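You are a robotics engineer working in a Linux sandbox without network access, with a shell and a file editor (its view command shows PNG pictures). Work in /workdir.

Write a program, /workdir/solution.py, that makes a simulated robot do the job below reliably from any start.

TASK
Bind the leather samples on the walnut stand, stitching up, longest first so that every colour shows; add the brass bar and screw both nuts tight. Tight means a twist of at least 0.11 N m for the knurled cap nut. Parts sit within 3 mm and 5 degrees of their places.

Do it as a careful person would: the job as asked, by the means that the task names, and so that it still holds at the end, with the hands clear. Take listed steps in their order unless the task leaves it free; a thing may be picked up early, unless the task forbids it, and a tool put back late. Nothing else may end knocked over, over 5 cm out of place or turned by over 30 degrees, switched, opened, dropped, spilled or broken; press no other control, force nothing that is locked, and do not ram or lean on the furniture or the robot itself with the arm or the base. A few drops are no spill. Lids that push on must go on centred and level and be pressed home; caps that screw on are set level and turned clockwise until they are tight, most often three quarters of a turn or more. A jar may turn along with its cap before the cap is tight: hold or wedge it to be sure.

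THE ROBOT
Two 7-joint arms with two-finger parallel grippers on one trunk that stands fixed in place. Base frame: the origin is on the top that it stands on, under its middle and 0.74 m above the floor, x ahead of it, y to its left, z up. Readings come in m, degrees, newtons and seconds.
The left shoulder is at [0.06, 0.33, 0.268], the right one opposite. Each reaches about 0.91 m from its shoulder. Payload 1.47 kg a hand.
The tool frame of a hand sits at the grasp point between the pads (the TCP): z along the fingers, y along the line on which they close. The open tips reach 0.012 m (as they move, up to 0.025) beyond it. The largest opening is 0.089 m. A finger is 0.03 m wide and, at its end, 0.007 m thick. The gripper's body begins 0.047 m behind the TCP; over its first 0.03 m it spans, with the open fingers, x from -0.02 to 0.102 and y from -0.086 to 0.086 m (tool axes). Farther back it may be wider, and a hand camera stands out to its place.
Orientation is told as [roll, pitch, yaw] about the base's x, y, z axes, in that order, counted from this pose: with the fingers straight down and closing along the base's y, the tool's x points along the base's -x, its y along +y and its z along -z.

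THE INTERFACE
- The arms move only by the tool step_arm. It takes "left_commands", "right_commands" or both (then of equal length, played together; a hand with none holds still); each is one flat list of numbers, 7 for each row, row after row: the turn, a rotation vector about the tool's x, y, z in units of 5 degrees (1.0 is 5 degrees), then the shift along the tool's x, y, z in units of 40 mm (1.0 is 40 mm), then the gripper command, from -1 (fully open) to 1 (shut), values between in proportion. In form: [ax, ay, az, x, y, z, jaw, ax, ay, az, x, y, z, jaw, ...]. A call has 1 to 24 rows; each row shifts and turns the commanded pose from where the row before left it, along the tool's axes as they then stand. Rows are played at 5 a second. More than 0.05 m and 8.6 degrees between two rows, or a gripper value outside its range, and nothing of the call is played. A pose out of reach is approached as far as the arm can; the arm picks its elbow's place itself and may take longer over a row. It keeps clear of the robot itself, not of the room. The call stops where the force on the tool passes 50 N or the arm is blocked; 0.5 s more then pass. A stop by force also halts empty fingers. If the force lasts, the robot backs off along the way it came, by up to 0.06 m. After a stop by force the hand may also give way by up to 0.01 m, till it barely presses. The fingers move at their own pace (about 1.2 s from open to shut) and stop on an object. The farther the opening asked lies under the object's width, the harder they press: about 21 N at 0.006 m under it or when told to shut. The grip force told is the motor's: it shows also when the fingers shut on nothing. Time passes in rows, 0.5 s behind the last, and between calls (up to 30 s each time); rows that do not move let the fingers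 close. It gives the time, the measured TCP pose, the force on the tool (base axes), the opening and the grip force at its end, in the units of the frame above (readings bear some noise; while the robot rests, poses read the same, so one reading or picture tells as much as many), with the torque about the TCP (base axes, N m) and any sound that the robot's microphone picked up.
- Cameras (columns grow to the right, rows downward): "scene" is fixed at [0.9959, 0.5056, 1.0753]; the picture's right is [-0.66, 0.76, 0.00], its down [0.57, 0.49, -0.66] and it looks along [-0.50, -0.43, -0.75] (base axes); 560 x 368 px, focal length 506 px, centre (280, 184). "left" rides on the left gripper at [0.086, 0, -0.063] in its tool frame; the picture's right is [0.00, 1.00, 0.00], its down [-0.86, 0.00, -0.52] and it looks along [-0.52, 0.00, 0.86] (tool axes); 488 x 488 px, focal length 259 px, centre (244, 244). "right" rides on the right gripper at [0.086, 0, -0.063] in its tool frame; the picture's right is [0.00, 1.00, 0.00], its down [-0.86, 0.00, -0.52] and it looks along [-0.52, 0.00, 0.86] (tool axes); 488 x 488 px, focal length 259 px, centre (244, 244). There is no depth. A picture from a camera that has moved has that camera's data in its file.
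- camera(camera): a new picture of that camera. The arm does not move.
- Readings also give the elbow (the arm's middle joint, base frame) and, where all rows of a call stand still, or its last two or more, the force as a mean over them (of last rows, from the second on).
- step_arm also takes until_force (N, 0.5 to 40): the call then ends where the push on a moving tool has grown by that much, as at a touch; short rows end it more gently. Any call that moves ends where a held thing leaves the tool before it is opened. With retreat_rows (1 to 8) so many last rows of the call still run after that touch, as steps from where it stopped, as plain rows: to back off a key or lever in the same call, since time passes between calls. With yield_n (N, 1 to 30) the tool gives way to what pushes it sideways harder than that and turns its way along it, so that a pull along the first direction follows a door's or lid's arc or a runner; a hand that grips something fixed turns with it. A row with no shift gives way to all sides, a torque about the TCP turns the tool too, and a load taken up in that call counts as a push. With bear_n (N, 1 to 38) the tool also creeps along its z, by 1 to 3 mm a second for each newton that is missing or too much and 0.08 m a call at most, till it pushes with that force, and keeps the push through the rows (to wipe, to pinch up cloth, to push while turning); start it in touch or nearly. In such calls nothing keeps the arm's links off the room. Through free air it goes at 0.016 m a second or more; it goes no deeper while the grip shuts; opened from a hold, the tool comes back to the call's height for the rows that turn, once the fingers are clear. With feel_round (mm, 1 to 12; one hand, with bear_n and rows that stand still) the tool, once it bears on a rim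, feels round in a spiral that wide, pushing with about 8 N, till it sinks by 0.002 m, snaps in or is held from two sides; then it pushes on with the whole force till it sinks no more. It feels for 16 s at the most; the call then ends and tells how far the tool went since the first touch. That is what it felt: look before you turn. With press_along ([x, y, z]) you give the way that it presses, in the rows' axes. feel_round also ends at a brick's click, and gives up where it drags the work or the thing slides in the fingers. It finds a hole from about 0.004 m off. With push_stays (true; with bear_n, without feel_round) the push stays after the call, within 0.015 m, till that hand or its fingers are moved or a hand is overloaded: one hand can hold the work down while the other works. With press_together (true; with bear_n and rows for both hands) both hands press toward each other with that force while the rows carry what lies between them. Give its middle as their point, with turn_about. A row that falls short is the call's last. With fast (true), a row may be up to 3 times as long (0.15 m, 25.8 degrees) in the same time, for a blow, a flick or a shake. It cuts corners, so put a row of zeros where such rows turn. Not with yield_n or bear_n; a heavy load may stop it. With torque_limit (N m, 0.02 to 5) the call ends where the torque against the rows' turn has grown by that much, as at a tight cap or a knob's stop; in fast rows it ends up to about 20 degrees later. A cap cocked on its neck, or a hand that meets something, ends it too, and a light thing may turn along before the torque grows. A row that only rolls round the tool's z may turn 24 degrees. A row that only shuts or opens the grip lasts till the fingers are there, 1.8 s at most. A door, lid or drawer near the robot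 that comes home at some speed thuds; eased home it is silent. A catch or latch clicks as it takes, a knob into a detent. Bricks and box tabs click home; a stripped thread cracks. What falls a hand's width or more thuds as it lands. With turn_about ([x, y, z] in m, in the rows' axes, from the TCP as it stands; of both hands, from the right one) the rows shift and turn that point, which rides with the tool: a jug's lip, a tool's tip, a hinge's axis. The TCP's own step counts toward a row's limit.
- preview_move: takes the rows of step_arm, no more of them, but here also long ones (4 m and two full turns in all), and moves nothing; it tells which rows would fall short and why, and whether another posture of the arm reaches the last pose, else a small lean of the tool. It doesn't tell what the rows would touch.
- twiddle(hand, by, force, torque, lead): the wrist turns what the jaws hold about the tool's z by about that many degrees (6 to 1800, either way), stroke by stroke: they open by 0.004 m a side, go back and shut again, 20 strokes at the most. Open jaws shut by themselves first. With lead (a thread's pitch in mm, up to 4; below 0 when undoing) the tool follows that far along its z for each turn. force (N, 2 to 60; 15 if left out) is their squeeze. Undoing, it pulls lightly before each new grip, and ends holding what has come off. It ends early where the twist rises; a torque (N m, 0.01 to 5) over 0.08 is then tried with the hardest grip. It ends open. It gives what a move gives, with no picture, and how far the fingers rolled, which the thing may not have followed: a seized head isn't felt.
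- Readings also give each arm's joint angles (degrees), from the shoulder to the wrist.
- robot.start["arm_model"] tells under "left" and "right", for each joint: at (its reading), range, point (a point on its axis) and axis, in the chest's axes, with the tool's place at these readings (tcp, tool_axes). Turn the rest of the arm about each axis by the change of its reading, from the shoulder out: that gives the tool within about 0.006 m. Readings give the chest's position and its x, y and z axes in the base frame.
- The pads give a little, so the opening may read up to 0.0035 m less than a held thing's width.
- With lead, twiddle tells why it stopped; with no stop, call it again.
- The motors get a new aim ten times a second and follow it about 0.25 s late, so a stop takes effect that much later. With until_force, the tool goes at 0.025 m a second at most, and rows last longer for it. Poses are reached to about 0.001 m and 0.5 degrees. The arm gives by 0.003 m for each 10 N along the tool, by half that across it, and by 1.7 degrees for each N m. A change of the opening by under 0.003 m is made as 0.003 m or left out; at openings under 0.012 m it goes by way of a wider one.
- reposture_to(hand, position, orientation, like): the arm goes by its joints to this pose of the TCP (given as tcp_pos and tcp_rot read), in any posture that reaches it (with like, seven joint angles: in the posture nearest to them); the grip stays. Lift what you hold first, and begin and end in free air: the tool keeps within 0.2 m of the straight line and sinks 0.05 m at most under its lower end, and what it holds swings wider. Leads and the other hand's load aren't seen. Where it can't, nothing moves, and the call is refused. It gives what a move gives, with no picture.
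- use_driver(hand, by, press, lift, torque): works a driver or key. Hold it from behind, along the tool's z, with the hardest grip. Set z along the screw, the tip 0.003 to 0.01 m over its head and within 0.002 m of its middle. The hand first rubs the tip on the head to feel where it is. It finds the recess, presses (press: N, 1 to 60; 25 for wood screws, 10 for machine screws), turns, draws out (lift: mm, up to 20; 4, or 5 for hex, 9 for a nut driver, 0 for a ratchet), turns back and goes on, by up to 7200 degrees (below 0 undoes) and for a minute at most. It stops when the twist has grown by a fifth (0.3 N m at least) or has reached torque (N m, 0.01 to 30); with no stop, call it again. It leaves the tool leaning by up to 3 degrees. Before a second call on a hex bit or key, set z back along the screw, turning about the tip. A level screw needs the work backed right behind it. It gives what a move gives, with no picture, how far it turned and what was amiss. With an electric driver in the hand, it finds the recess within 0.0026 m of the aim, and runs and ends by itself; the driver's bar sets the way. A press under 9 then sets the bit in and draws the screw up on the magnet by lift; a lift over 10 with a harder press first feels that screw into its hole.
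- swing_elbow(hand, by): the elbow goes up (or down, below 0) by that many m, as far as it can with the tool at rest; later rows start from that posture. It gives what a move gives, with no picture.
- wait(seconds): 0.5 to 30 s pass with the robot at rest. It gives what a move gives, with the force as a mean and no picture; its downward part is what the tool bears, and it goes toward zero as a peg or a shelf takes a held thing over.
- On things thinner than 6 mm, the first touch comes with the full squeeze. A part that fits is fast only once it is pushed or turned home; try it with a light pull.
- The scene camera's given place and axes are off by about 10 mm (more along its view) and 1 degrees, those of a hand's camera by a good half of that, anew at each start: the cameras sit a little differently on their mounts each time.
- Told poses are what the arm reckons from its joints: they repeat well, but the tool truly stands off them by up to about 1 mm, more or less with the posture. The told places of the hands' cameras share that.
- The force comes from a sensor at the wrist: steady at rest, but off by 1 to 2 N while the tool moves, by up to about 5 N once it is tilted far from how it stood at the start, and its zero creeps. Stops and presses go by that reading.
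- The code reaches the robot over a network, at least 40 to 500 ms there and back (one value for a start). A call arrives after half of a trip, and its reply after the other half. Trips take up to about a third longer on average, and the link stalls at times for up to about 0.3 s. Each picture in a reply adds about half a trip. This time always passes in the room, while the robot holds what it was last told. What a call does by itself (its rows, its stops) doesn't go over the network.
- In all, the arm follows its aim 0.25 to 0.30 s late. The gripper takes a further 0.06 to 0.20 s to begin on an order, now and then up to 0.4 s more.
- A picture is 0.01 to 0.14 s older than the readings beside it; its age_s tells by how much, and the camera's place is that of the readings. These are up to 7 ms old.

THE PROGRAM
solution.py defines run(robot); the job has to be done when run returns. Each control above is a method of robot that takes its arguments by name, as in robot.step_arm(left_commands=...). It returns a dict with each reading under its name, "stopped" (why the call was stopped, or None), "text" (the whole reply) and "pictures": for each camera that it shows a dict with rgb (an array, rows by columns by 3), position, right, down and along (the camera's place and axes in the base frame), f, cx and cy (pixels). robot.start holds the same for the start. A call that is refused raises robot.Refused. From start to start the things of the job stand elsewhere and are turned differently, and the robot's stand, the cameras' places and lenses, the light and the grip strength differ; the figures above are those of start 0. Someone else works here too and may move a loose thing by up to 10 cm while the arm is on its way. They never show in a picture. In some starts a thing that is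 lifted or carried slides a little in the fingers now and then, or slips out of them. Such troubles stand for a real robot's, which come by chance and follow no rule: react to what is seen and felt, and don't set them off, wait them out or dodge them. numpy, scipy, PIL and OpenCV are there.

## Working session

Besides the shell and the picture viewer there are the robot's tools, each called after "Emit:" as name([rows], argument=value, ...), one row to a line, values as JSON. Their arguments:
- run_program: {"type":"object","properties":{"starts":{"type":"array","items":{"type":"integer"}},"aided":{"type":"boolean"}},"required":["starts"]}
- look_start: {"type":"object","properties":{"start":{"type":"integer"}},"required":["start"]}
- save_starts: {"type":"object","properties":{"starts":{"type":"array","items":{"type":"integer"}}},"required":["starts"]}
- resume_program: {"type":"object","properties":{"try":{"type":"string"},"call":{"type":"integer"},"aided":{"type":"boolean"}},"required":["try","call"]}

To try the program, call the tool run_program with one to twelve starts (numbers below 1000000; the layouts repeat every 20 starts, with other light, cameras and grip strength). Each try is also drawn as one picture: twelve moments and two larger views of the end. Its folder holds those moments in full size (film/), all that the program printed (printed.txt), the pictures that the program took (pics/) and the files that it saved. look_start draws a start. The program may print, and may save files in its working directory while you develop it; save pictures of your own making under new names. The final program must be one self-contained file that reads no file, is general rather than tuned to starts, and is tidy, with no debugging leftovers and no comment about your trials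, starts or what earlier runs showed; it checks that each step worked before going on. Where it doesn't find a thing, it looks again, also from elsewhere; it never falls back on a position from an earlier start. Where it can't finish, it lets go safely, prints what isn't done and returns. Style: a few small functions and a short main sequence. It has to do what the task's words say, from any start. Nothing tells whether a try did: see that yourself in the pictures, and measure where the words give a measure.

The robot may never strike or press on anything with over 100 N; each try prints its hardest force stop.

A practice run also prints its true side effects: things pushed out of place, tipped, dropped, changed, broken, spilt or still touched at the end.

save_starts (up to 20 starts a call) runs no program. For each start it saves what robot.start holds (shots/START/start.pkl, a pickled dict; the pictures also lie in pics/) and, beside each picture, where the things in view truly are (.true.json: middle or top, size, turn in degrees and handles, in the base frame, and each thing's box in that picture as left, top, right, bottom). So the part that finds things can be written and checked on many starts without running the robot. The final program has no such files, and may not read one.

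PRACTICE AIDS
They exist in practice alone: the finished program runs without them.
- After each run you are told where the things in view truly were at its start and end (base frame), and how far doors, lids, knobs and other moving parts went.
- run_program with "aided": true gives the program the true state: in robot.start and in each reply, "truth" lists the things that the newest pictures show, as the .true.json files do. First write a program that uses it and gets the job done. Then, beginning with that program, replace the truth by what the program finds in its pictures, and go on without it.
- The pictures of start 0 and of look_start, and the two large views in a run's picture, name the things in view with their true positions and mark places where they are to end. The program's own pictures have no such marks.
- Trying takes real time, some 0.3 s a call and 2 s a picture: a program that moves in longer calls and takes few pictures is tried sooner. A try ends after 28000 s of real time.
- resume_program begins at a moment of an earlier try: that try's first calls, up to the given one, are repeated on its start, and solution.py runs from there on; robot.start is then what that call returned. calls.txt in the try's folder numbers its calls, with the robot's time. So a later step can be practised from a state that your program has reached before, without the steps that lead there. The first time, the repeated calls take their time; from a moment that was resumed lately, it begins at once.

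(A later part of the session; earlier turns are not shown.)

Emit:
run_program(starts=[38,14,21,5,58], aided=true)

```text
start 38: the program ran to its end; ended at 465 s after 267 calls; force stops 0; side effects: none; picture: runs/048_start38/film.png
truly, at the start (base frame, m): walnut sample stand middle [0.244, 0.05, 0.044], turned 94.0 degrees; black leather sample middle [0.231, 0.25, 0.019], turned 89.0 degrees; red leather sample middle [0.245, -0.063, 0.019], turned 90.0 degrees; blue leather sample middle [0.24, -0.227, 0.019], turned 90.0 degrees; brown leather sample middle [0.212, 0.168, 0.019], turned 89.0 degrees; green leather sample middle [0.229, -0.145, 0.019], turned 90.0 degrees; orange leather sample middle [0.393, -0.145, 0.019], turned 90.0 degrees; grey leather sample middle [0.376, 0.165, 0.019], turned 89.0 degrees; yellow leather sample middle [0.402, -0.227, 0.019], turned 90.0 degrees; pink leather sample middle [0.407, -0.063, 0.019], turned 90.0 degrees; cream leather sample middle [0.391, 0.246, 0.019], turned 89.0 degrees; brass binding bar middle [0.263, 0.352, 0.012], turned -160.0 degrees; knurled cap nut middle [0.164, 0.316, 0.015], turned -135.0 degrees; knurled cap nut middle [0.1, 0.239, 0.007], turned -146.0 degrees; short divider middle [0.391, -0.328, 0.025], turned -180.0 degrees; short divider middle [0.391, -0.37, 0.025], turned -180.0 degrees
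truly, at the end (base frame, m): walnut sample stand middle [0.244, 0.05, 0.044], turned 94.0 degrees; black leather sample middle [0.231, 0.25, 0.019], turned 89.0 degrees; red leather sample middle [0.245, -0.063, 0.019], turned 90.0 degrees; blue leather sample middle [0.24, -0.227, 0.019], turned 90.0 degrees; brown leather sample middle [0.212, 0.168, 0.019], turned 89.0 degrees; green leather sample middle [0.229, -0.145, 0.019], turned 90.0 degrees; orange leather sample middle [0.393, -0.145, 0.019], turned 90.0 degrees; grey leather sample middle [0.376, 0.165, 0.019], turned 89.0 degrees; yellow leather sample middle [0.402, -0.227, 0.019], turned 90.0 degrees; pink leather sample middle [0.407, -0.063, 0.019], turned 90.0 degrees; cream leather sample middle [0.391, 0.246, 0.019], turned 89.0 degrees; brass binding bar middle [0.263, 0.352, 0.012], turned -160.0 degrees; knurled cap nut middle [0.164, 0.316, 0.015], turned -135.0 degrees; knurled cap nut middle [0.36, 0.317, 0.015], turned 33.0 degrees; long divider middle [0.416, -0.62, 0.025], turned 90.0 degrees; letter n type middle [0.287, 0.577, 0.02], turned 90.0 degrees
Trouble: something is in the way of the fingers at the second nut.

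start 14: the program ran to its end; ended at 730 s after 377 calls; force stops 0; side effects: none; picture: runs/048_start14/film.png
truly, at the start (base frame, m): walnut sample stand middle [0.36, 0.049, 0.044], turned -91.0 degrees; black leather sample middle [0.228, 0.245, 0.019], turned 90.0 degrees; red leather sample middle [0.248, -0.074, 0.019], turned 88.0 degrees; blue leather sample middle [0.236, -0.238, 0.019], turned 88.0 degrees; brown leather sample middle [0.211, 0.163, 0.019], turned 90.0 degrees; green leather sample middle [0.228, -0.155, 0.019], turned 88.0 degrees; orange leather sample middle [0.392, -0.161, 0.019], turned 88.0 degrees; grey leather sample middle [0.375, 0.163, 0.019], turned 90.0 degrees; yellow leather sample middle [0.399, -0.244, 0.019], turned 88.0 degrees; pink leather sample middle [0.409, -0.08, 0.019], turned 88.0 degrees; cream leather sample middle [0.388, 0.245, 0.019], turned 90.0 degrees; knurled cap nut middle [0.47, 0.245, 0.007], turned -143.0 degrees; knurled cap nut middle [0.017, 0.256, 0.007], turned 98.0 degrees; short divider middle [0.391, -0.328, 0.025], turned -180.0 degrees; short divider middle [0.391, -0.37, 0.025], turned -180.0 degrees; red dauber middle [0.281, -0.33, 0.058], turned 90.0 degrees
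truly, at the end (base frame, m): walnut sample stand middle [0.36, 0.049, 0.044], turned -91.0 degrees; black leather sample middle [0.228, 0.245, 0.019], turned 90.0 degrees; red leather sample middle [0.248, -0.074, 0.019], turned 88.0 degrees; blue leather sample middle [0.236, -0.238, 0.019], turned 88.0 degrees; brown leather sample middle [0.211, 0.163, 0.019], turned 90.0 degrees; green leather sample middle [0.228, -0.155, 0.019], turned 88.0 degrees; orange leather sample middle [0.392, -0.161, 0.019], turned 88.0 degrees; grey leather sample middle [0.375, 0.163, 0.019], turned 90.0 degrees; yellow leather sample middle [0.399, -0.244, 0.019], turned 88.0 degrees; pink leather sample middle [0.409, -0.08, 0.019], turned 88.0 degrees; cream leather sample middle [0.388, 0.245, 0.019], turned 90.0 degrees; brass binding bar middle [0.22, 0.38, 0.008], turned 33.0 degrees; knurled cap nut middle [0.47, 0.245, 0.007], turned -143.0 degrees; knurled cap nut middle [0.017, 0.256, 0.007], turned 98.0 degrees; long divider middle [0.416, -0.62, 0.025], turned 90.0 degrees; letter a type middle [0.287, 0.523, 0.02], turned 90.0 degrees
Trouble: the second nut is out of reach.
Trouble: the second nut is out of reach.
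Trouble: the second nut is out of reach.
Trouble: the second nut is out of reach.
Trouble: the second nut is out of reach.
Trouble: the second nut is out of reach.
Trouble: dev limit.
Trouble: dev limit.
Trouble: dev limit.
Trouble: dev limit.
.py", line 1804, in experiment
    try: persist(b, step, nut)
         ~~~~~~~^^^^^^^^^^^^^^
  File "solution.py", line 1784, in persist
    return _persist(bench, step, *a)
  File "solution.py", line 1662, in persist
    raise reason
  File "solution.py", line 1657, in persist
    bench.survey()
    ~~~~~~~~~~~~^^
  File "solution.py", line 1787, in _s
    if sum(x[0] != 'note' for x in _state['robot'].log) > G.get('LIMIT', 2200): raise Trouble('dev limit')
                                                                                ^^^^^^^^^^^^^^^^^^^^^^^^^^
<run_path>.Trouble: dev limit

start 21: the program ran to its end; ended at 279 s after 179 calls; force stops 0; side effects: none; picture: runs/048_start21/film.png
truly, at the start (base frame, m): walnut sample stand middle [0.311, 0.062, 0.044], turned 91.0 degrees; black leather sample middle [0.228, 0.245, 0.019], turned 90.0 degrees; red leather sample middle [0.237, -0.068, 0.019], turned 93.0 degrees; blue leather sample middle [0.24, -0.233, 0.019], turned 93.0 degrees; brown leather sample middle [0.211, 0.163, 0.019], turned 90.0 degrees; green leather sample middle [0.225, -0.151, 0.019], turned 93.0 degrees; orange leather sample middle [0.389, -0.143, 0.019], turned 93.0 degrees; grey leather sample middle [0.375, 0.163, 0.019], turned 90.0 degrees; yellow leather sample middle [0.402, -0.224, 0.019], turned 93.0 degrees; pink leather sample middle [0.398, -0.06, 0.019], turned 93.0 degrees; cream leather sample middle [0.388, 0.245, 0.019], turned 90.0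 degrees; brass binding bar middle [0.295, 0.328, 0.012], turned -155.0 degrees; knurled cap nut middle [0.115, 0.224, 0.007], turned 176.0 degrees; knurled cap nut middle [0.162, 0.309, 0.015], turned -49.0 degrees; short divider middle [0.391, -0.328, 0.025], turned -180.0 degrees; short divider middle [0.391, -0.37, 0.025], turned -180.0 degrees
truly, at the end (base frame, m): walnut sample stand middle [0.311, 0.062, 0.044], turned 91.0 degrees; black leather sample middle [0.228, 0.245, 0.019], turned 90.0 degrees; red leather sample middle [0.237, -0.068, 0.019], turned 93.0 degrees; blue leather sample middle [0.24, -0.233, 0.019], turned 93.0 degrees; brown leather sample middle [0.212, 0.163, 0.019], turned 90.0 degrees; green leather sample middle [0.225, -0.151, 0.019], turned 93.0 degrees; orange leather sample middle [0.389, -0.143, 0.019], turned 93.0 degrees; grey leather sample middle [0.375, 0.163, 0.019], turned 90.0 degrees; yellow leather sample middle [0.402, -0.224, 0.019], turned 93.0 degrees; pink leather sample middle [0.398, -0.06, 0.019], turned 93.0 degrees; cream leather sample middle [0.389, 0.245, 0.019], turned 90.0 degrees; brass binding bar middle [0.235, 0.311, 0.012], turned -150.0 degrees; knurled cap nut middle [0.115, 0.224, 0.007], turned 176.0 degrees; knurled cap nut middle [0.396, 0.315, 0.015], turned -49.0 degrees; long divider middle [0.416, -0.62, 0.025], turned 90.0 degrees; letter n type middle [0.287, 0.577, 0.02], turned 90.0 degrees

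start 5: the program ran to its end; ended at 244 s after 151 calls; force stops 0; side effects: none; picture: runs/048_start5/film.png
truly, at the start (base frame, m): walnut sample stand middle [0.282, 0.062, 0.044], turned 87.0 degrees; black leather sample middle [0.241, 0.247, 0.019], turned 91.0 degrees; red leather sample middle [0.23, -0.079, 0.019], turned 89.0 degrees; blue leather sample middle [0.222, -0.243, 0.019], turned 89.0 degrees; brown leather sample middle [0.226, 0.164, 0.019], turned 91.0 degrees; green leather sample middle [0.212, -0.161, 0.019], turned 89.0 degrees; orange leather sample middle [0.376, -0.164, 0.019], turned 89.0 degrees; grey leather sample middle [0.39, 0.167, 0.019], turned 91.0 degrees; yellow leather sample middle [0.384, -0.246, 0.019], turned 89.0 degrees; pink leather sample middle [0.391, -0.082, 0.019], turned 89.0 degrees; cream leather sample middle [0.402, 0.249, 0.019], turned 91.0 degrees; brass binding bar middle [0.093, 0.125, 0.004], turned -95.0 degrees; knurled cap nut middle [0.26, 0.351, 0.015], turned -84.0 degrees; knurled cap nut middle [0.177, 0.31, 0.015], turned -13.0 degrees; short divider middle [0.391, -0.328, 0.025], turned -180.0 degrees; short divider middle [0.391, -0.37, 0.025], turned -180.0 degrees
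truly, at the end (base frame, m): walnut sample stand middle [0.282, 0.062, 0.044], turned 87.0 degrees; black leather sample middle [0.241, 0.247, 0.019], turned 91.0 degrees; red leather sample middle [0.23, -0.079, 0.019], turned 89.0 degrees; blue leather sample middle [0.222, -0.243, 0.019], turned 89.0 degrees; green leather sample middle [0.212, -0.161, 0.019], turned 89.0 degrees; orange leather sample middle [0.376, -0.164, 0.019], turned 89.0 degrees; grey leather sample middle [0.39, 0.167, 0.019], turned 91.0 degrees; yellow leather sample middle [0.384, -0.246, 0.019], turned 89.0 degrees; pink leather sample middle [0.391, -0.082, 0.019], turned 89.0 degrees; cream leather sample middle [0.402, 0.249, 0.019], turned 91.0 degrees; brass binding bar middle [0.093, 0.125, 0.004], turned -95.0 degrees; knurled cap nut middle [0.197, 0.334, 0.015], turned -108.0 degrees; knurled cap nut middle [0.328, 0.315, 0.015], turned -6.0 degrees; long divider middle [0.416, -0.62, 0.025], turned 90.0 degrees; letter n type middle [0.287, 0.577, 0.02], turned 90.0 degrees; letter a type middle [0.287, 0.523, 0.02], turned 90.0 degrees

start 58: the program ran to its end; ended at 277 s after 156 calls; force stops 0; side effects: none; picture: runs/048_start58/film.png
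truly, at the start (base frame, m): walnut sample stand middle [0.244, 0.05, 0.044], turned 94.0 degrees; black leather sample middle [0.231, 0.25, 0.019], turned 89.0 degrees; red leather sample middle [0.245, -0.063, 0.019], turned 90.0 degrees; blue leather sample middle [0.24, -0.227, 0.019], turned 90.0 degrees; brown leather sample middle [0.212, 0.168, 0.019], turned 89.0 degrees; green leather sample middle [0.229, -0.145, 0.019], turned 90.0 degrees; orange leather sample middle [0.393, -0.145, 0.019], turned 90.0 degrees; grey leather sample middle [0.376, 0.165, 0.019], turned 89.0 degrees; yellow leather sample middle [0.402, -0.227, 0.019], turned 90.0 degrees; pink leather sample middle [0.407, -0.063, 0.019], turned 90.0 degrees; cream leather sample middle [0.391, 0.246, 0.019], turned 89.0 degrees; brass binding bar middle [0.263, 0.352, 0.012], turned -160.0 degrees; knurled cap nut middle [0.164, 0.316, 0.015], turned -135.0 degrees; knurled cap nut middle [0.1, 0.239, 0.007], turned -146.0 degrees; short divider middle [0.391, -0.328, 0.025], turned -180.0 degrees; short divider middle [0.391, -0.37, 0.025], turned -180.0 degrees
truly, at the end (base frame, m): walnut sample stand middle [0.244, 0.05, 0.044], turned 94.0 degrees; black leather sample middle [0.231, 0.25, 0.019], turned 89.0 degrees; red leather sample middle [0.245, -0.063, 0.019], turned 90.0 degrees; blue leather sample middle [0.24, -0.227, 0.019], turned 90.0 degrees; brown leather sample middle [0.212, 0.168, 0.019], turned 89.0 degrees; green leather sample middle [0.229, -0.145, 0.019], turned 90.0 degrees; orange leather sample middle [0.393, -0.145, 0.019], turned 90.0 degrees; grey leather sample middle [0.376, 0.165, 0.019], turned 89.0 degrees; yellow leather sample middle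 [0.402, -0.227, 0.019], turned 90.0 degrees; pink leather sample middle [0.407, -0.063, 0.019], turned 90.0 degrees; cream leather sample middle [0.391, 0.246, 0.019], turned 89.0 degrees; brass binding bar middle [0.263, 0.352, 0.012], turned -160.0 degrees; knurled cap nut middle [0.164, 0.316, 0.015], turned -135.0 degrees; knurled cap nut middle [0.361, 0.317, 0.015], turned -59.0 degrees; long divider middle [0.416, -0.62, 0.025], turned 90.0 degrees; long divider stand middle [0.416, -0.62, 0.009], turned 90.0 degrees
```

```bash
cd /workdir; for s in 38 14 21 5 58; do echo == $s; sed -n '/survey ->/,$p' runs/048_start$s/trace.txt | grep -E "Trouble|choose [0-9]+ -> [a-z]+ (NONE|[0-9.]+ \[[^]]*\]$)|blocked|pick_up|end|swing|reposture_to  -> stop" | cut -c1-130 | head -14; done
```

```text
== 38
[ 115.2 #77 cpu   67]   choose 57 -> right 2.20 [98.4 159.0 57.2 | 180.0 -20.0 150.0]
[ 150.7 #82 cpu   67]   choose 30 -> right 3.21 [216.6 300.7 119.8 | 180.0 -40.0 150.0]
[ 157.5 #86 cpu   68]   choose 0 -> right NONE
[ 177.7 #94 cpu   75]   choose 23 -> left NONE
[ 184.2 #97 cpu   78]   choose 23 -> left 1.90 [99.1 232.9 27.1 | 180.0 -45.0 75.0]
[ 203.1 #104 cpu   80] >>> Trouble: something is in the way of the fingers at the second nut.
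[ 214.3 #110 cpu   80]     use swing_elbow {'by': 0.1} -> None None [291.5 271.1 124.0 | -160.4 -33.2 42.3] 88.7
[ 217.8 #113 cpu   80]     use swing_elbow {'by': 0.1} -> None None [327.7 309.4 160.1 | -154.2 -17.9 16.9] 88.7
[ 219.8 #115 cpu   80]     use swing_elbow {'by': 0.1} -> None None [335.1 320.3 169.8 | -153.8 -13.9 11.3] 88.7
[ 221.9 #117 cpu   80]     use swing_elbow {'by': 0.1} -> None None [343.6 332.1 178.9 | -154.0 -10.1 5.2] 88.7
[ 223.9 #119 cpu   80]     use swing_elbow {'by': 0.1} -> None None [349.0 345.0 188.1 | -155.2 -6.8 -0.4] 88.7
[ 225.9 #121 cpu   80]     use swing_elbow {'by': 0.1} -> None None [356.1 358.6 197.7 | -155.9 -3.9 -6.3] 88.7
[ 228.1 #123 cpu   80]     use swing_elbow {'by': 0.1} -> None None [362.4 371.9 206.4 | -157.8 -0.8 -12.6] 88.7
[ 230.2 #125 cpu   80]     use swing_elbow {'by': 0.1} -> None None [367.1 386.2 216.5 | -159.4 1.5 -19.0] 88.7
== 14
[ 141.8 #73 cpu   57]   choose 15 -> left 2.13 [25.1 168.3 40.9 | 180.0 -40.0 150.0]
[ 158.9 #80 cpu   57]   choose 3 -> left NONE
[ 158.9 #80 cpu   58]   choose 0 -> left NONE
[ 158.9 #80 cpu   62]   choose 6 -> left NONE
[ 183.9 #87 cpu   67]   choose 6 -> left NONE
[ 183.9 #87 cpu   68]   choose 0 -> left NONE
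[ 183.9 #87 cpu   68] >>> Trouble: the second nut is out of reach.
[ 239.4 #125 cpu   72]   choose 15 -> left 2.13 [25.0 167.4 40.9 | 180.0 -40.0 150.0]
[ 252.7 #130 cpu   72]   choose 3 -> left NONE
[ 252.7 #130 cpu   73]   choose 0 -> left NONE
[ 252.7 #130 cpu   77]   choose 5 -> left NONE
[ 277.7 #137 cpu   82]   choose 5 -> left NONE
[ 277.7 #137 cpu   83]   choose 0 -> left NONE
[ 277.7 #137 cpu   83] >>> Trouble: the second nut is out of reach.
== 21
[ 103.5 #70 cpu   57]   choose 75 -> right 2.13 [243.6 343.8 48.9 | 180.0 -40.0 150.0]
[ 139.6 #76 cpu   57]   choose 26 -> right 2.20 [230.4 267.4 65.2 | 180.0 -20.0 -150.0]
[ 145.8 #80 cpu   58]   choose 0 -> right NONE
[ 172.0 #107 cpu   65]   choose 20 -> left NONE
[ 189.5 #121 cpu   70]   choose 20 -> left 5.08 [162.7 308.2 36.2 | 180.0 30.0 -30.0]
[ 198.7 #124 cpu   70]     use swing_elbow {'by': 0.1} -> None None [206.1 308.9 65.4 | -179.9 29.8 -30.1] 88.9
[ 200.6 #126 cpu   70]     use swing_elbow {'by': 0.1} -> None None [184.3 307.5 66.1 | -179.9 30.2 -30.0] 88.9
[ 210.2 #133 cpu   71]   pick_up -> True the second nut
[ 210.2 #134 cpu   74]   choose 345 -> left 2.27 [396.9 314.5 45.6 | -179.8 29.7 -29.6]
[ 221.2 #140 cpu   75]   choose 209 -> left 1.32 [365.5 332.7 47.1 | 180.0 0.0 -30.0]
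[ 228.2 #146 cpu   75]   choose 104 -> left 1.32 [412.8 345.3 47.1 | 180.0 0.0 -120.0]
[ 260.1 #168 cpu   77]   pick_up -> True the second nut
[ 262.4 #171 cpu   79]   choose 204 -> left 1.62 [395.7 315.4 35.3 | 179.7 -0.0 -30.1]
[ 279.3 #179 cpu   79] end
== 5
[  99.7 #75 cpu   60]   choose 88 -> right 2.13 [259.2 344.5 48.9 | 180.0 -40.0 150.0]
[ 149.4 #85 cpu   61]   choose 32 -> left 2.20 [246.0 268.1 65.2 | 180.0 -20.0 -150.0]
[ 158.5 #91 cpu   63]   choose 22 -> left NONE
[ 158.5 #97 cpu   70]   choose 216 -> left 1.90 [183.7 311.4 35.1 | 180.0 -45.0 -165.0]
[ 182.8 #106 cpu   71]   pick_up -> True the second nut
[ 182.8 #107 cpu   73]   choose 370 -> left 2.59 [334.7 320.1 37.4 | -179.8 -45.1 -164.0]
[ 192.7 #113 cpu   74]   choose 194 -> left 1.32 [362.7 318.2 47.1 | 180.0 0.0 180.0]
[ 199.6 #119 cpu   75]   choose 108 -> left 1.32 [328.1 352.8 47.1 | 180.0 0.0 -90.0]
[ 230.4 #142 cpu   77]   pick_up -> True the second nut
[ 239.2 #148 cpu   77]     use swing_elbow {'by': 0.1} -> None None [367.4 398.6 175.3 | 179.9 -0.1 -151.6] 88.6
[ 244.0 #151 cpu   77] end
== 58
[ 109.0 #76 cpu   59]   choose 56 -> right 2.20 [98.3 159.1 57.2 | 180.0 -20.0 150.0]
[ 144.1 #81 cpu   60]   choose 29 -> right 3.21 [216.5 300.8 119.8 | 180.0 -40.0 150.0]
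[ 150.5 #85 cpu   60]   choose 0 -> right NONE
[ 170.4 #93 cpu   67]   choose 25 -> left NONE
[ 176.5 #97 cpu   71]   choose 25 -> left 1.90 [98.2 232.5 27.1 | 180.0 -45.0 75.0]
[ 200.1 #107 cpu   72]   pick_up -> True the second nut
[ 200.1 #108 cpu   75]   choose 366 -> left 2.59 [367.8 314.5 36.7 | -179.9 -44.8 163.3]
[ 215.6 #115 cpu   76]   choose 203 -> left 1.32 [390.3 299.3 47.1 | 180.0 0.0 150.0]
[ 223.2 #121 cpu   76]   choose 111 -> left 1.32 [343.1 286.7 47.1 | 180.0 0.0 60.0]
[ 255.9 #144 cpu   78]   pick_up -> True the second nut
[ 257.9 #147 cpu   81]   choose 261 -> left 1.59 [360.7 316.4 35.2 | -179.9 -0.0 -31.5]
[ 276.5 #156 cpu   81] end
```

```bash
cd /workdir && ls && wc -l src/*.py && cat mk.sh && sed -n 1,400p src/d_arm.py
```

```text
dev
m.png
m2.png
mk.sh
pics
runs
shots
solution.py
src
src_v1
src_v2
src_v3
src_v4
src_v5
src_v6
src_v7
src_v8
start0
tab.py
tr.sh
trf.sh
  164 src/a_geom.py
   75 src/b_shapes.py
  122 src/c_view.py
  235 src/d_arm.py
  152 src/e_find.py
  107 src/f_brass.py
  146 src/g_parts.py
  230 src/h_bench.py
  449 src/i_job.py
 1680 total
#!/bin/bash
# dev build: ./mk.sh [extra files]; final build: ./mk.sh final
cd /workdir
if [ "$1" = final ]; then cat src/*.py > solution.py; else cat src/*.py dev/log.py dev/trace.py "$@" > solution.py; fi
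python -c "import solution" && rm -f trace.txt
# ---------------------------------------------------------------- arms

WALL, NEAR_FOOT = -0.12, 0.135
JOINTS_LOW, JOINTS_HIGH = np.array([(-160, -100, -160, 35, -160, 18), (160, 100, 160, 179, 160, 160)])
SIDEWAYS = np.array([1, 1, 0])


def from_foot(tool):
    """The level way to the tool from the nearer of the arms' feet."""
    return (tool[:3, 3] - (0.06, np.copysign(0.33, tool[1, 3]), 0)) * SIDEWAYS


def stood_off(tool):
    """The point, drawn round to the front of a near foot, at which the hand has room to turn."""
    away = from_foot(tool)
    share = min(1, np.linalg.norm(away) / 0.21)
    return tool[:3, 3] - away + carry(turn(z=(share ** 2 - 1) * np.degrees(np.arctan2(away[1], away[0]))), away / share)


def leeway(tool):
    """Near an arm's foot, the closer poses that must be in reach too if this one is to be safe."""
    away = from_foot(tool)
    return [shift(*-0.008 * unit(away)) @ shift(z=z) @ tool for z in (0, 0.035) if np.linalg.norm(away) < 0.2]


def thinned(path, count):
    """So many poses of the path, chosen to keep its corners."""
    path = np.array(path)
    while len(path) > count:
        one, two = (np.linalg.norm((path[k:] - path[:-k]) * (0.1, 0.1, 0.1, 1), axis=(1, 2)) for k in (1, 2))
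        path = np.delete(path, 1 + np.argmin(one[1:] + one[:-1] - 0.99 * two), 0)
    return path


class Arm:
    def __init__(self, robot, side):
        self.robot, self.side, self.mount = robot, side, CAMERA
        self.sense = 1 if side == "left" else -1
        self.model = {key: np.array(value) for key, value in robot.start["arm_model"][side].items()}
        self.chest = robot.start["chest position"]
        self.shoulder = self.model["point"][0] + self.chest
        self.home = self.poised(40 * self.sense, 40 * self.sense)
        self.read(robot.start)
        self.aim, self.jaw, self.stopped = self.tool, -1.0, None
        self.load, self.held, self.span = None, None, 0.0

    def poised(self, bearing, roll):
        """A pose high over the table in which the elbow stands over the shoulder."""
        return shift(*self.shoulder) @ turn(z=bearing) @ shift(0.4, 0, 0.05) @ turn(z=roll) @ DOWN

    def read(self, reply):
        angles = Rotation.from_euler("xyz", reply[self.side + "_tcp_rot"], degrees=True)
        self.tool = pose(angles.as_matrix(), reply[self.side + "_tcp_pos"]) @ DOWN
        self.opening, self.elbow = reply[self.side + "_gripper_width"], reply[self.side + "_elbow"]
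        self.joints, self.twist = np.array(reply[self.side + "_joint angles"]), reply[self.side + "_ft_torque"][2]
        return reply

    def call(self, control, **arguments):
        try:
            return getattr(self.robot, control)(**arguments)
        except self.robot.Refused as refusal:
            raise Trouble(f"{control} was refused: {refusal}") from None

    def use(self, skill, **arguments):
        """Calls one of the robot's own skills."""
        reply = self.read(self.call(skill, hand=self.side, **arguments))
        self.aim = self.tool
        return reply

    def play(self, control, rows, **options):
        return self.call(control, **{self.side + "_commands": np.ravel(rows).tolist()}, **options)

    def polar(self, point):
        x, y, _ = point - self.shoulder
        return np.array([np.hypot(x, y), np.degrees(np.arctan2(y, x)), point[2]])

    def bearing(self, tool):
        return self.polar(carry(tool, (0, 0, -0.2)))[1]

    def winding(self, tool, middle=180):
        """How far the wrist is rolled from one of its stops; the other lies at 360."""
        return middle + wrap(self.sense * (heading(levelled(tool @ DOWN)) - self.bearing(tool)) - middle)

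    def chain(self, joints):
        """The tool's pose at these joint angles, and a point and the direction of each axis."""
        frame, points, axes = shift(*self.chest), [], []
        for angle, point, axis in zip(joints - self.model["at"], self.model["point"], self.model["axis"]):
            points.append(carry(frame, point))
            axes.append(frame[:3, :3] @ axis)
            frame = frame @ shift(*point) @ turn(*angle * axis) @ shift(*-point)
        return frame @ pose(self.model["tool_axes"].T, self.model["tcp"]), np.array(points), np.array(axes)

    def postures(self, path):
        """Along the path: how far the tool falls short, the joint angles and a point on each axis, as the arm moves them least."""
        joints = self.joints
        tool, points, axes = self.chain(joints)
        for goal in path:
            for _ in range(2):
                rates = np.vstack([np.cross(axes, tool[:3, 3] - points).T, axes.T])
                error = np.r_[(goal - tool)[:3, 3], np.radians(tool[:3, :3] @ turn_between(tool, goal))]
                joints = joints + np.degrees(rates.T @ np.linalg.solve(rates @ rates.T + 1e-5 * np.eye(6), error))
                tool, points, axes = self.chain(joints)
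            yield distance(tool, goal), joints, points

    def strains(self, path):
        """For each pose, by how much the arm passes its limits: of reach, joints, elbow's place and room to the pole and the other arm."""
        for tool, (short, (*joints, roll), points) in zip(path, self.postures(path)):
            links = np.vstack([np.linspace(points[k], points[k + 1], 8) for k in (1, 3, 5)])
            pole, other = (np.hypot(*(links - axis)[:, :2].T).min() for axis in (0, self.shoulder * (1, -1, 1)))
            lengths = short - 0.008, WALL - points[3, 0], 0.33 - points[3, 2], 0.09 - pole, 0.175 - other
            yield np.r_[400 * np.array(lengths), JOINTS_LOW - joints, joints - JOINTS_HIGH, abs(roll) - 168 - tilt(tool @ DOWN) / 3]

    def comfortable(self, path):
        """Whether the arm stays inside its limits along the path, or at least no farther outside than it is now."""
        allowed = np.maximum(0, next(self.strains([self.tool])) + 1)
        return all((strain <= allowed).all() for strain in self.strains(path))

    def sweep(self, start, goal):
        """Poses that lead round the shoulder to the goal, rolling the way that the wrist allows and not near a foot."""
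        def stops(tool):
            winding = self.winding(tool, self.joints[6] + 180 if tool is self.aim else 180)
            roll = self.bearing(tool) + self.sense * winding
            return [np.r_[self.polar(point), lean(tool @ DOWN), roll] for point in (tool[:3, 3], stood_off(tool))]

        corners = stops(start) + stops(goal)[::-1]
        steps = [step for first, last in zip(corners, corners[1:]) for step in
                 np.linspace(first, last, 1 + int(np.ceil(np.max(abs(last - first) / (0.025, 2.5, 0.025, 6, 6, 6, 7)))))[:-1]]
        return [shift(*self.shoulder[:2]) @ turn(z=bearing) @ shift(radius, 0, z) @ turn(z=-bearing) @ turn(*leaning) @ turn(z=roll) @ DOWN
                for radius, bearing, z, *leaning, roll in steps + corners[-1:]]

    def rows(self, goals, step, angle_step=8.4):
        rows, last = [], self.aim
        for goal in goals:
            angle, way = turn_between(last, goal), goal[:3, 3] - last[:3, 3]
            count = 1 + int(max(np.linalg.norm(way) / step, np.linalg.norm(angle) / angle_step))
            for k in range(count):
                axes = (last @ turn(*angle * k / count))[:3, :3]
                rows.append([*angle / count / 5, *axes.T @ way / count / 0.04, self.jaw])
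            last = goal
        return np.array(rows)

    def can_follow(self, path):
        rows = self.rows(thinned(path, 24), 1, 180)
        return "every row is in reach" in self.play("preview_move", rows)["text"]

    def move(self, *goals, step=0.045, **options):
        """Goes straight from pose to pose; tells whether the last one was reached."""
        rows = self.rows(goals, step)
        for first in range(0, len(rows), 24):
            reply = self.read(self.play("step_arm", rows[first:first + 24], **options))
            self.stopped = reply["stopped"]
            if self.stopped or "out of reach" in reply["text"]:
                self.aim = self.tool
                return False
        self.aim = goals[-1] if distance(goals[-1], self.tool) < 0.0015 else pose(goals[-1][:3, :3], self.tool[:3, 3])
        return True

    def glide(self, path, step=0.045):
        """Like move, but raises the elbow on the way wherever it would come near the wall."""
        near = [points[3, 0] < WALL + 0.08 for _, _, points in self.postures(path)]
        first = near.index(True) if any(near) else len(path)
        if first and not self.move(*path[:first], step=step):
            return False
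        if first == len(path):
            return True
        self.raise_elbow()
        return self.move(path[first], step=step) and self.glide(path[first + 1:], step)

    def raise_elbow(self):
        self.use("swing_elbow", by=0.1)
        if self.elbow[0] < WALL + 0.05:
            raise Trouble(f"the {self.side} elbow is too near the wall")

    def back_off(self):
        """Draws the hand a little up, and away from an arm's foot that is near."""
        away = from_foot(self.aim)
        self.move(shift(*np.clip(NEAR_FOOT - np.linalg.norm(away), 0, 0.02) * unit(away)) @ shift(z=0.02) @ self.aim, step=0.02)

    def settle(self, goal):
        self.move(goal)
        self.rest()
        self.move(goal)

    def lower(self, goal, force=3, step=0.002):
        """Goes gently toward the goal until it is there or touches something."""
        return self.move(goal, step=step, until_force=force)

    def feel_round(self, millimetres):
        """Bears down lightly and circles until the load sinks over a post."""
        self.read(self.play("step_arm", [(0, 0, 0, 0, 0, 0, self.jaw)] * 3, bear_n=4, feel_round=millimetres))
        self.aim = self.tool

    def reposture(self, tool):
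        """Goes to the pose by the joints, which brings back the plain elbow-up posture."""
        angles = Rotation.from_matrix((tool @ DOWN)[:3, :3]).as_euler("xyz", degrees=True)
        like = [-self.sense * self.bearing(tool), -15, 0, 120, 0, 75, self.winding(tool) - 180]
        self.use("reposture_to", position=tool[:3, 3].tolist(), orientation=angles.tolist(), like=like)

    def open_to(self, opening):
        self.jaw = float(np.clip(1 - 2 * opening / FULLY_OPEN, -1, 1))

    def grip(self, opening):
        self.open_to(opening)
        self.move(self.aim)

    def clasp(self, span):
        """Closes on a thing of this width; tells whether it is there."""
        self.span = span
        self.grip(span - 0.009)
        return self.has_hold()

    def has_hold(self):
        return abs(self.opening - self.span) < 0.002

    def check_load(self):
        if self.load:
            self.load.near = np.r_[self.tool[:2, 3], 0.02]
            if not self.has_hold():
                raise Trouble(f"{self.load.name} slipped out of the fingers")

    def release(self):
        self.grip(self.span + PLAY)
        self.load = None

    def rest(self):
        """Lets the arm settle, and draws the reckoned aim toward where the tool truly stands."""
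        self.read(self.call("wait", seconds=0.5))
        drift = 0.4 * (inv(self.aim) @ self.tool)[:3, 3]
        self.aim = self.aim @ shift(*drift) @ turn(*0.4 * turn_between(self.aim, self.tool))

    def look(self):
        self.rest()
        return View(self.call("camera", camera=self.side)["pictures"][self.side], self)
```

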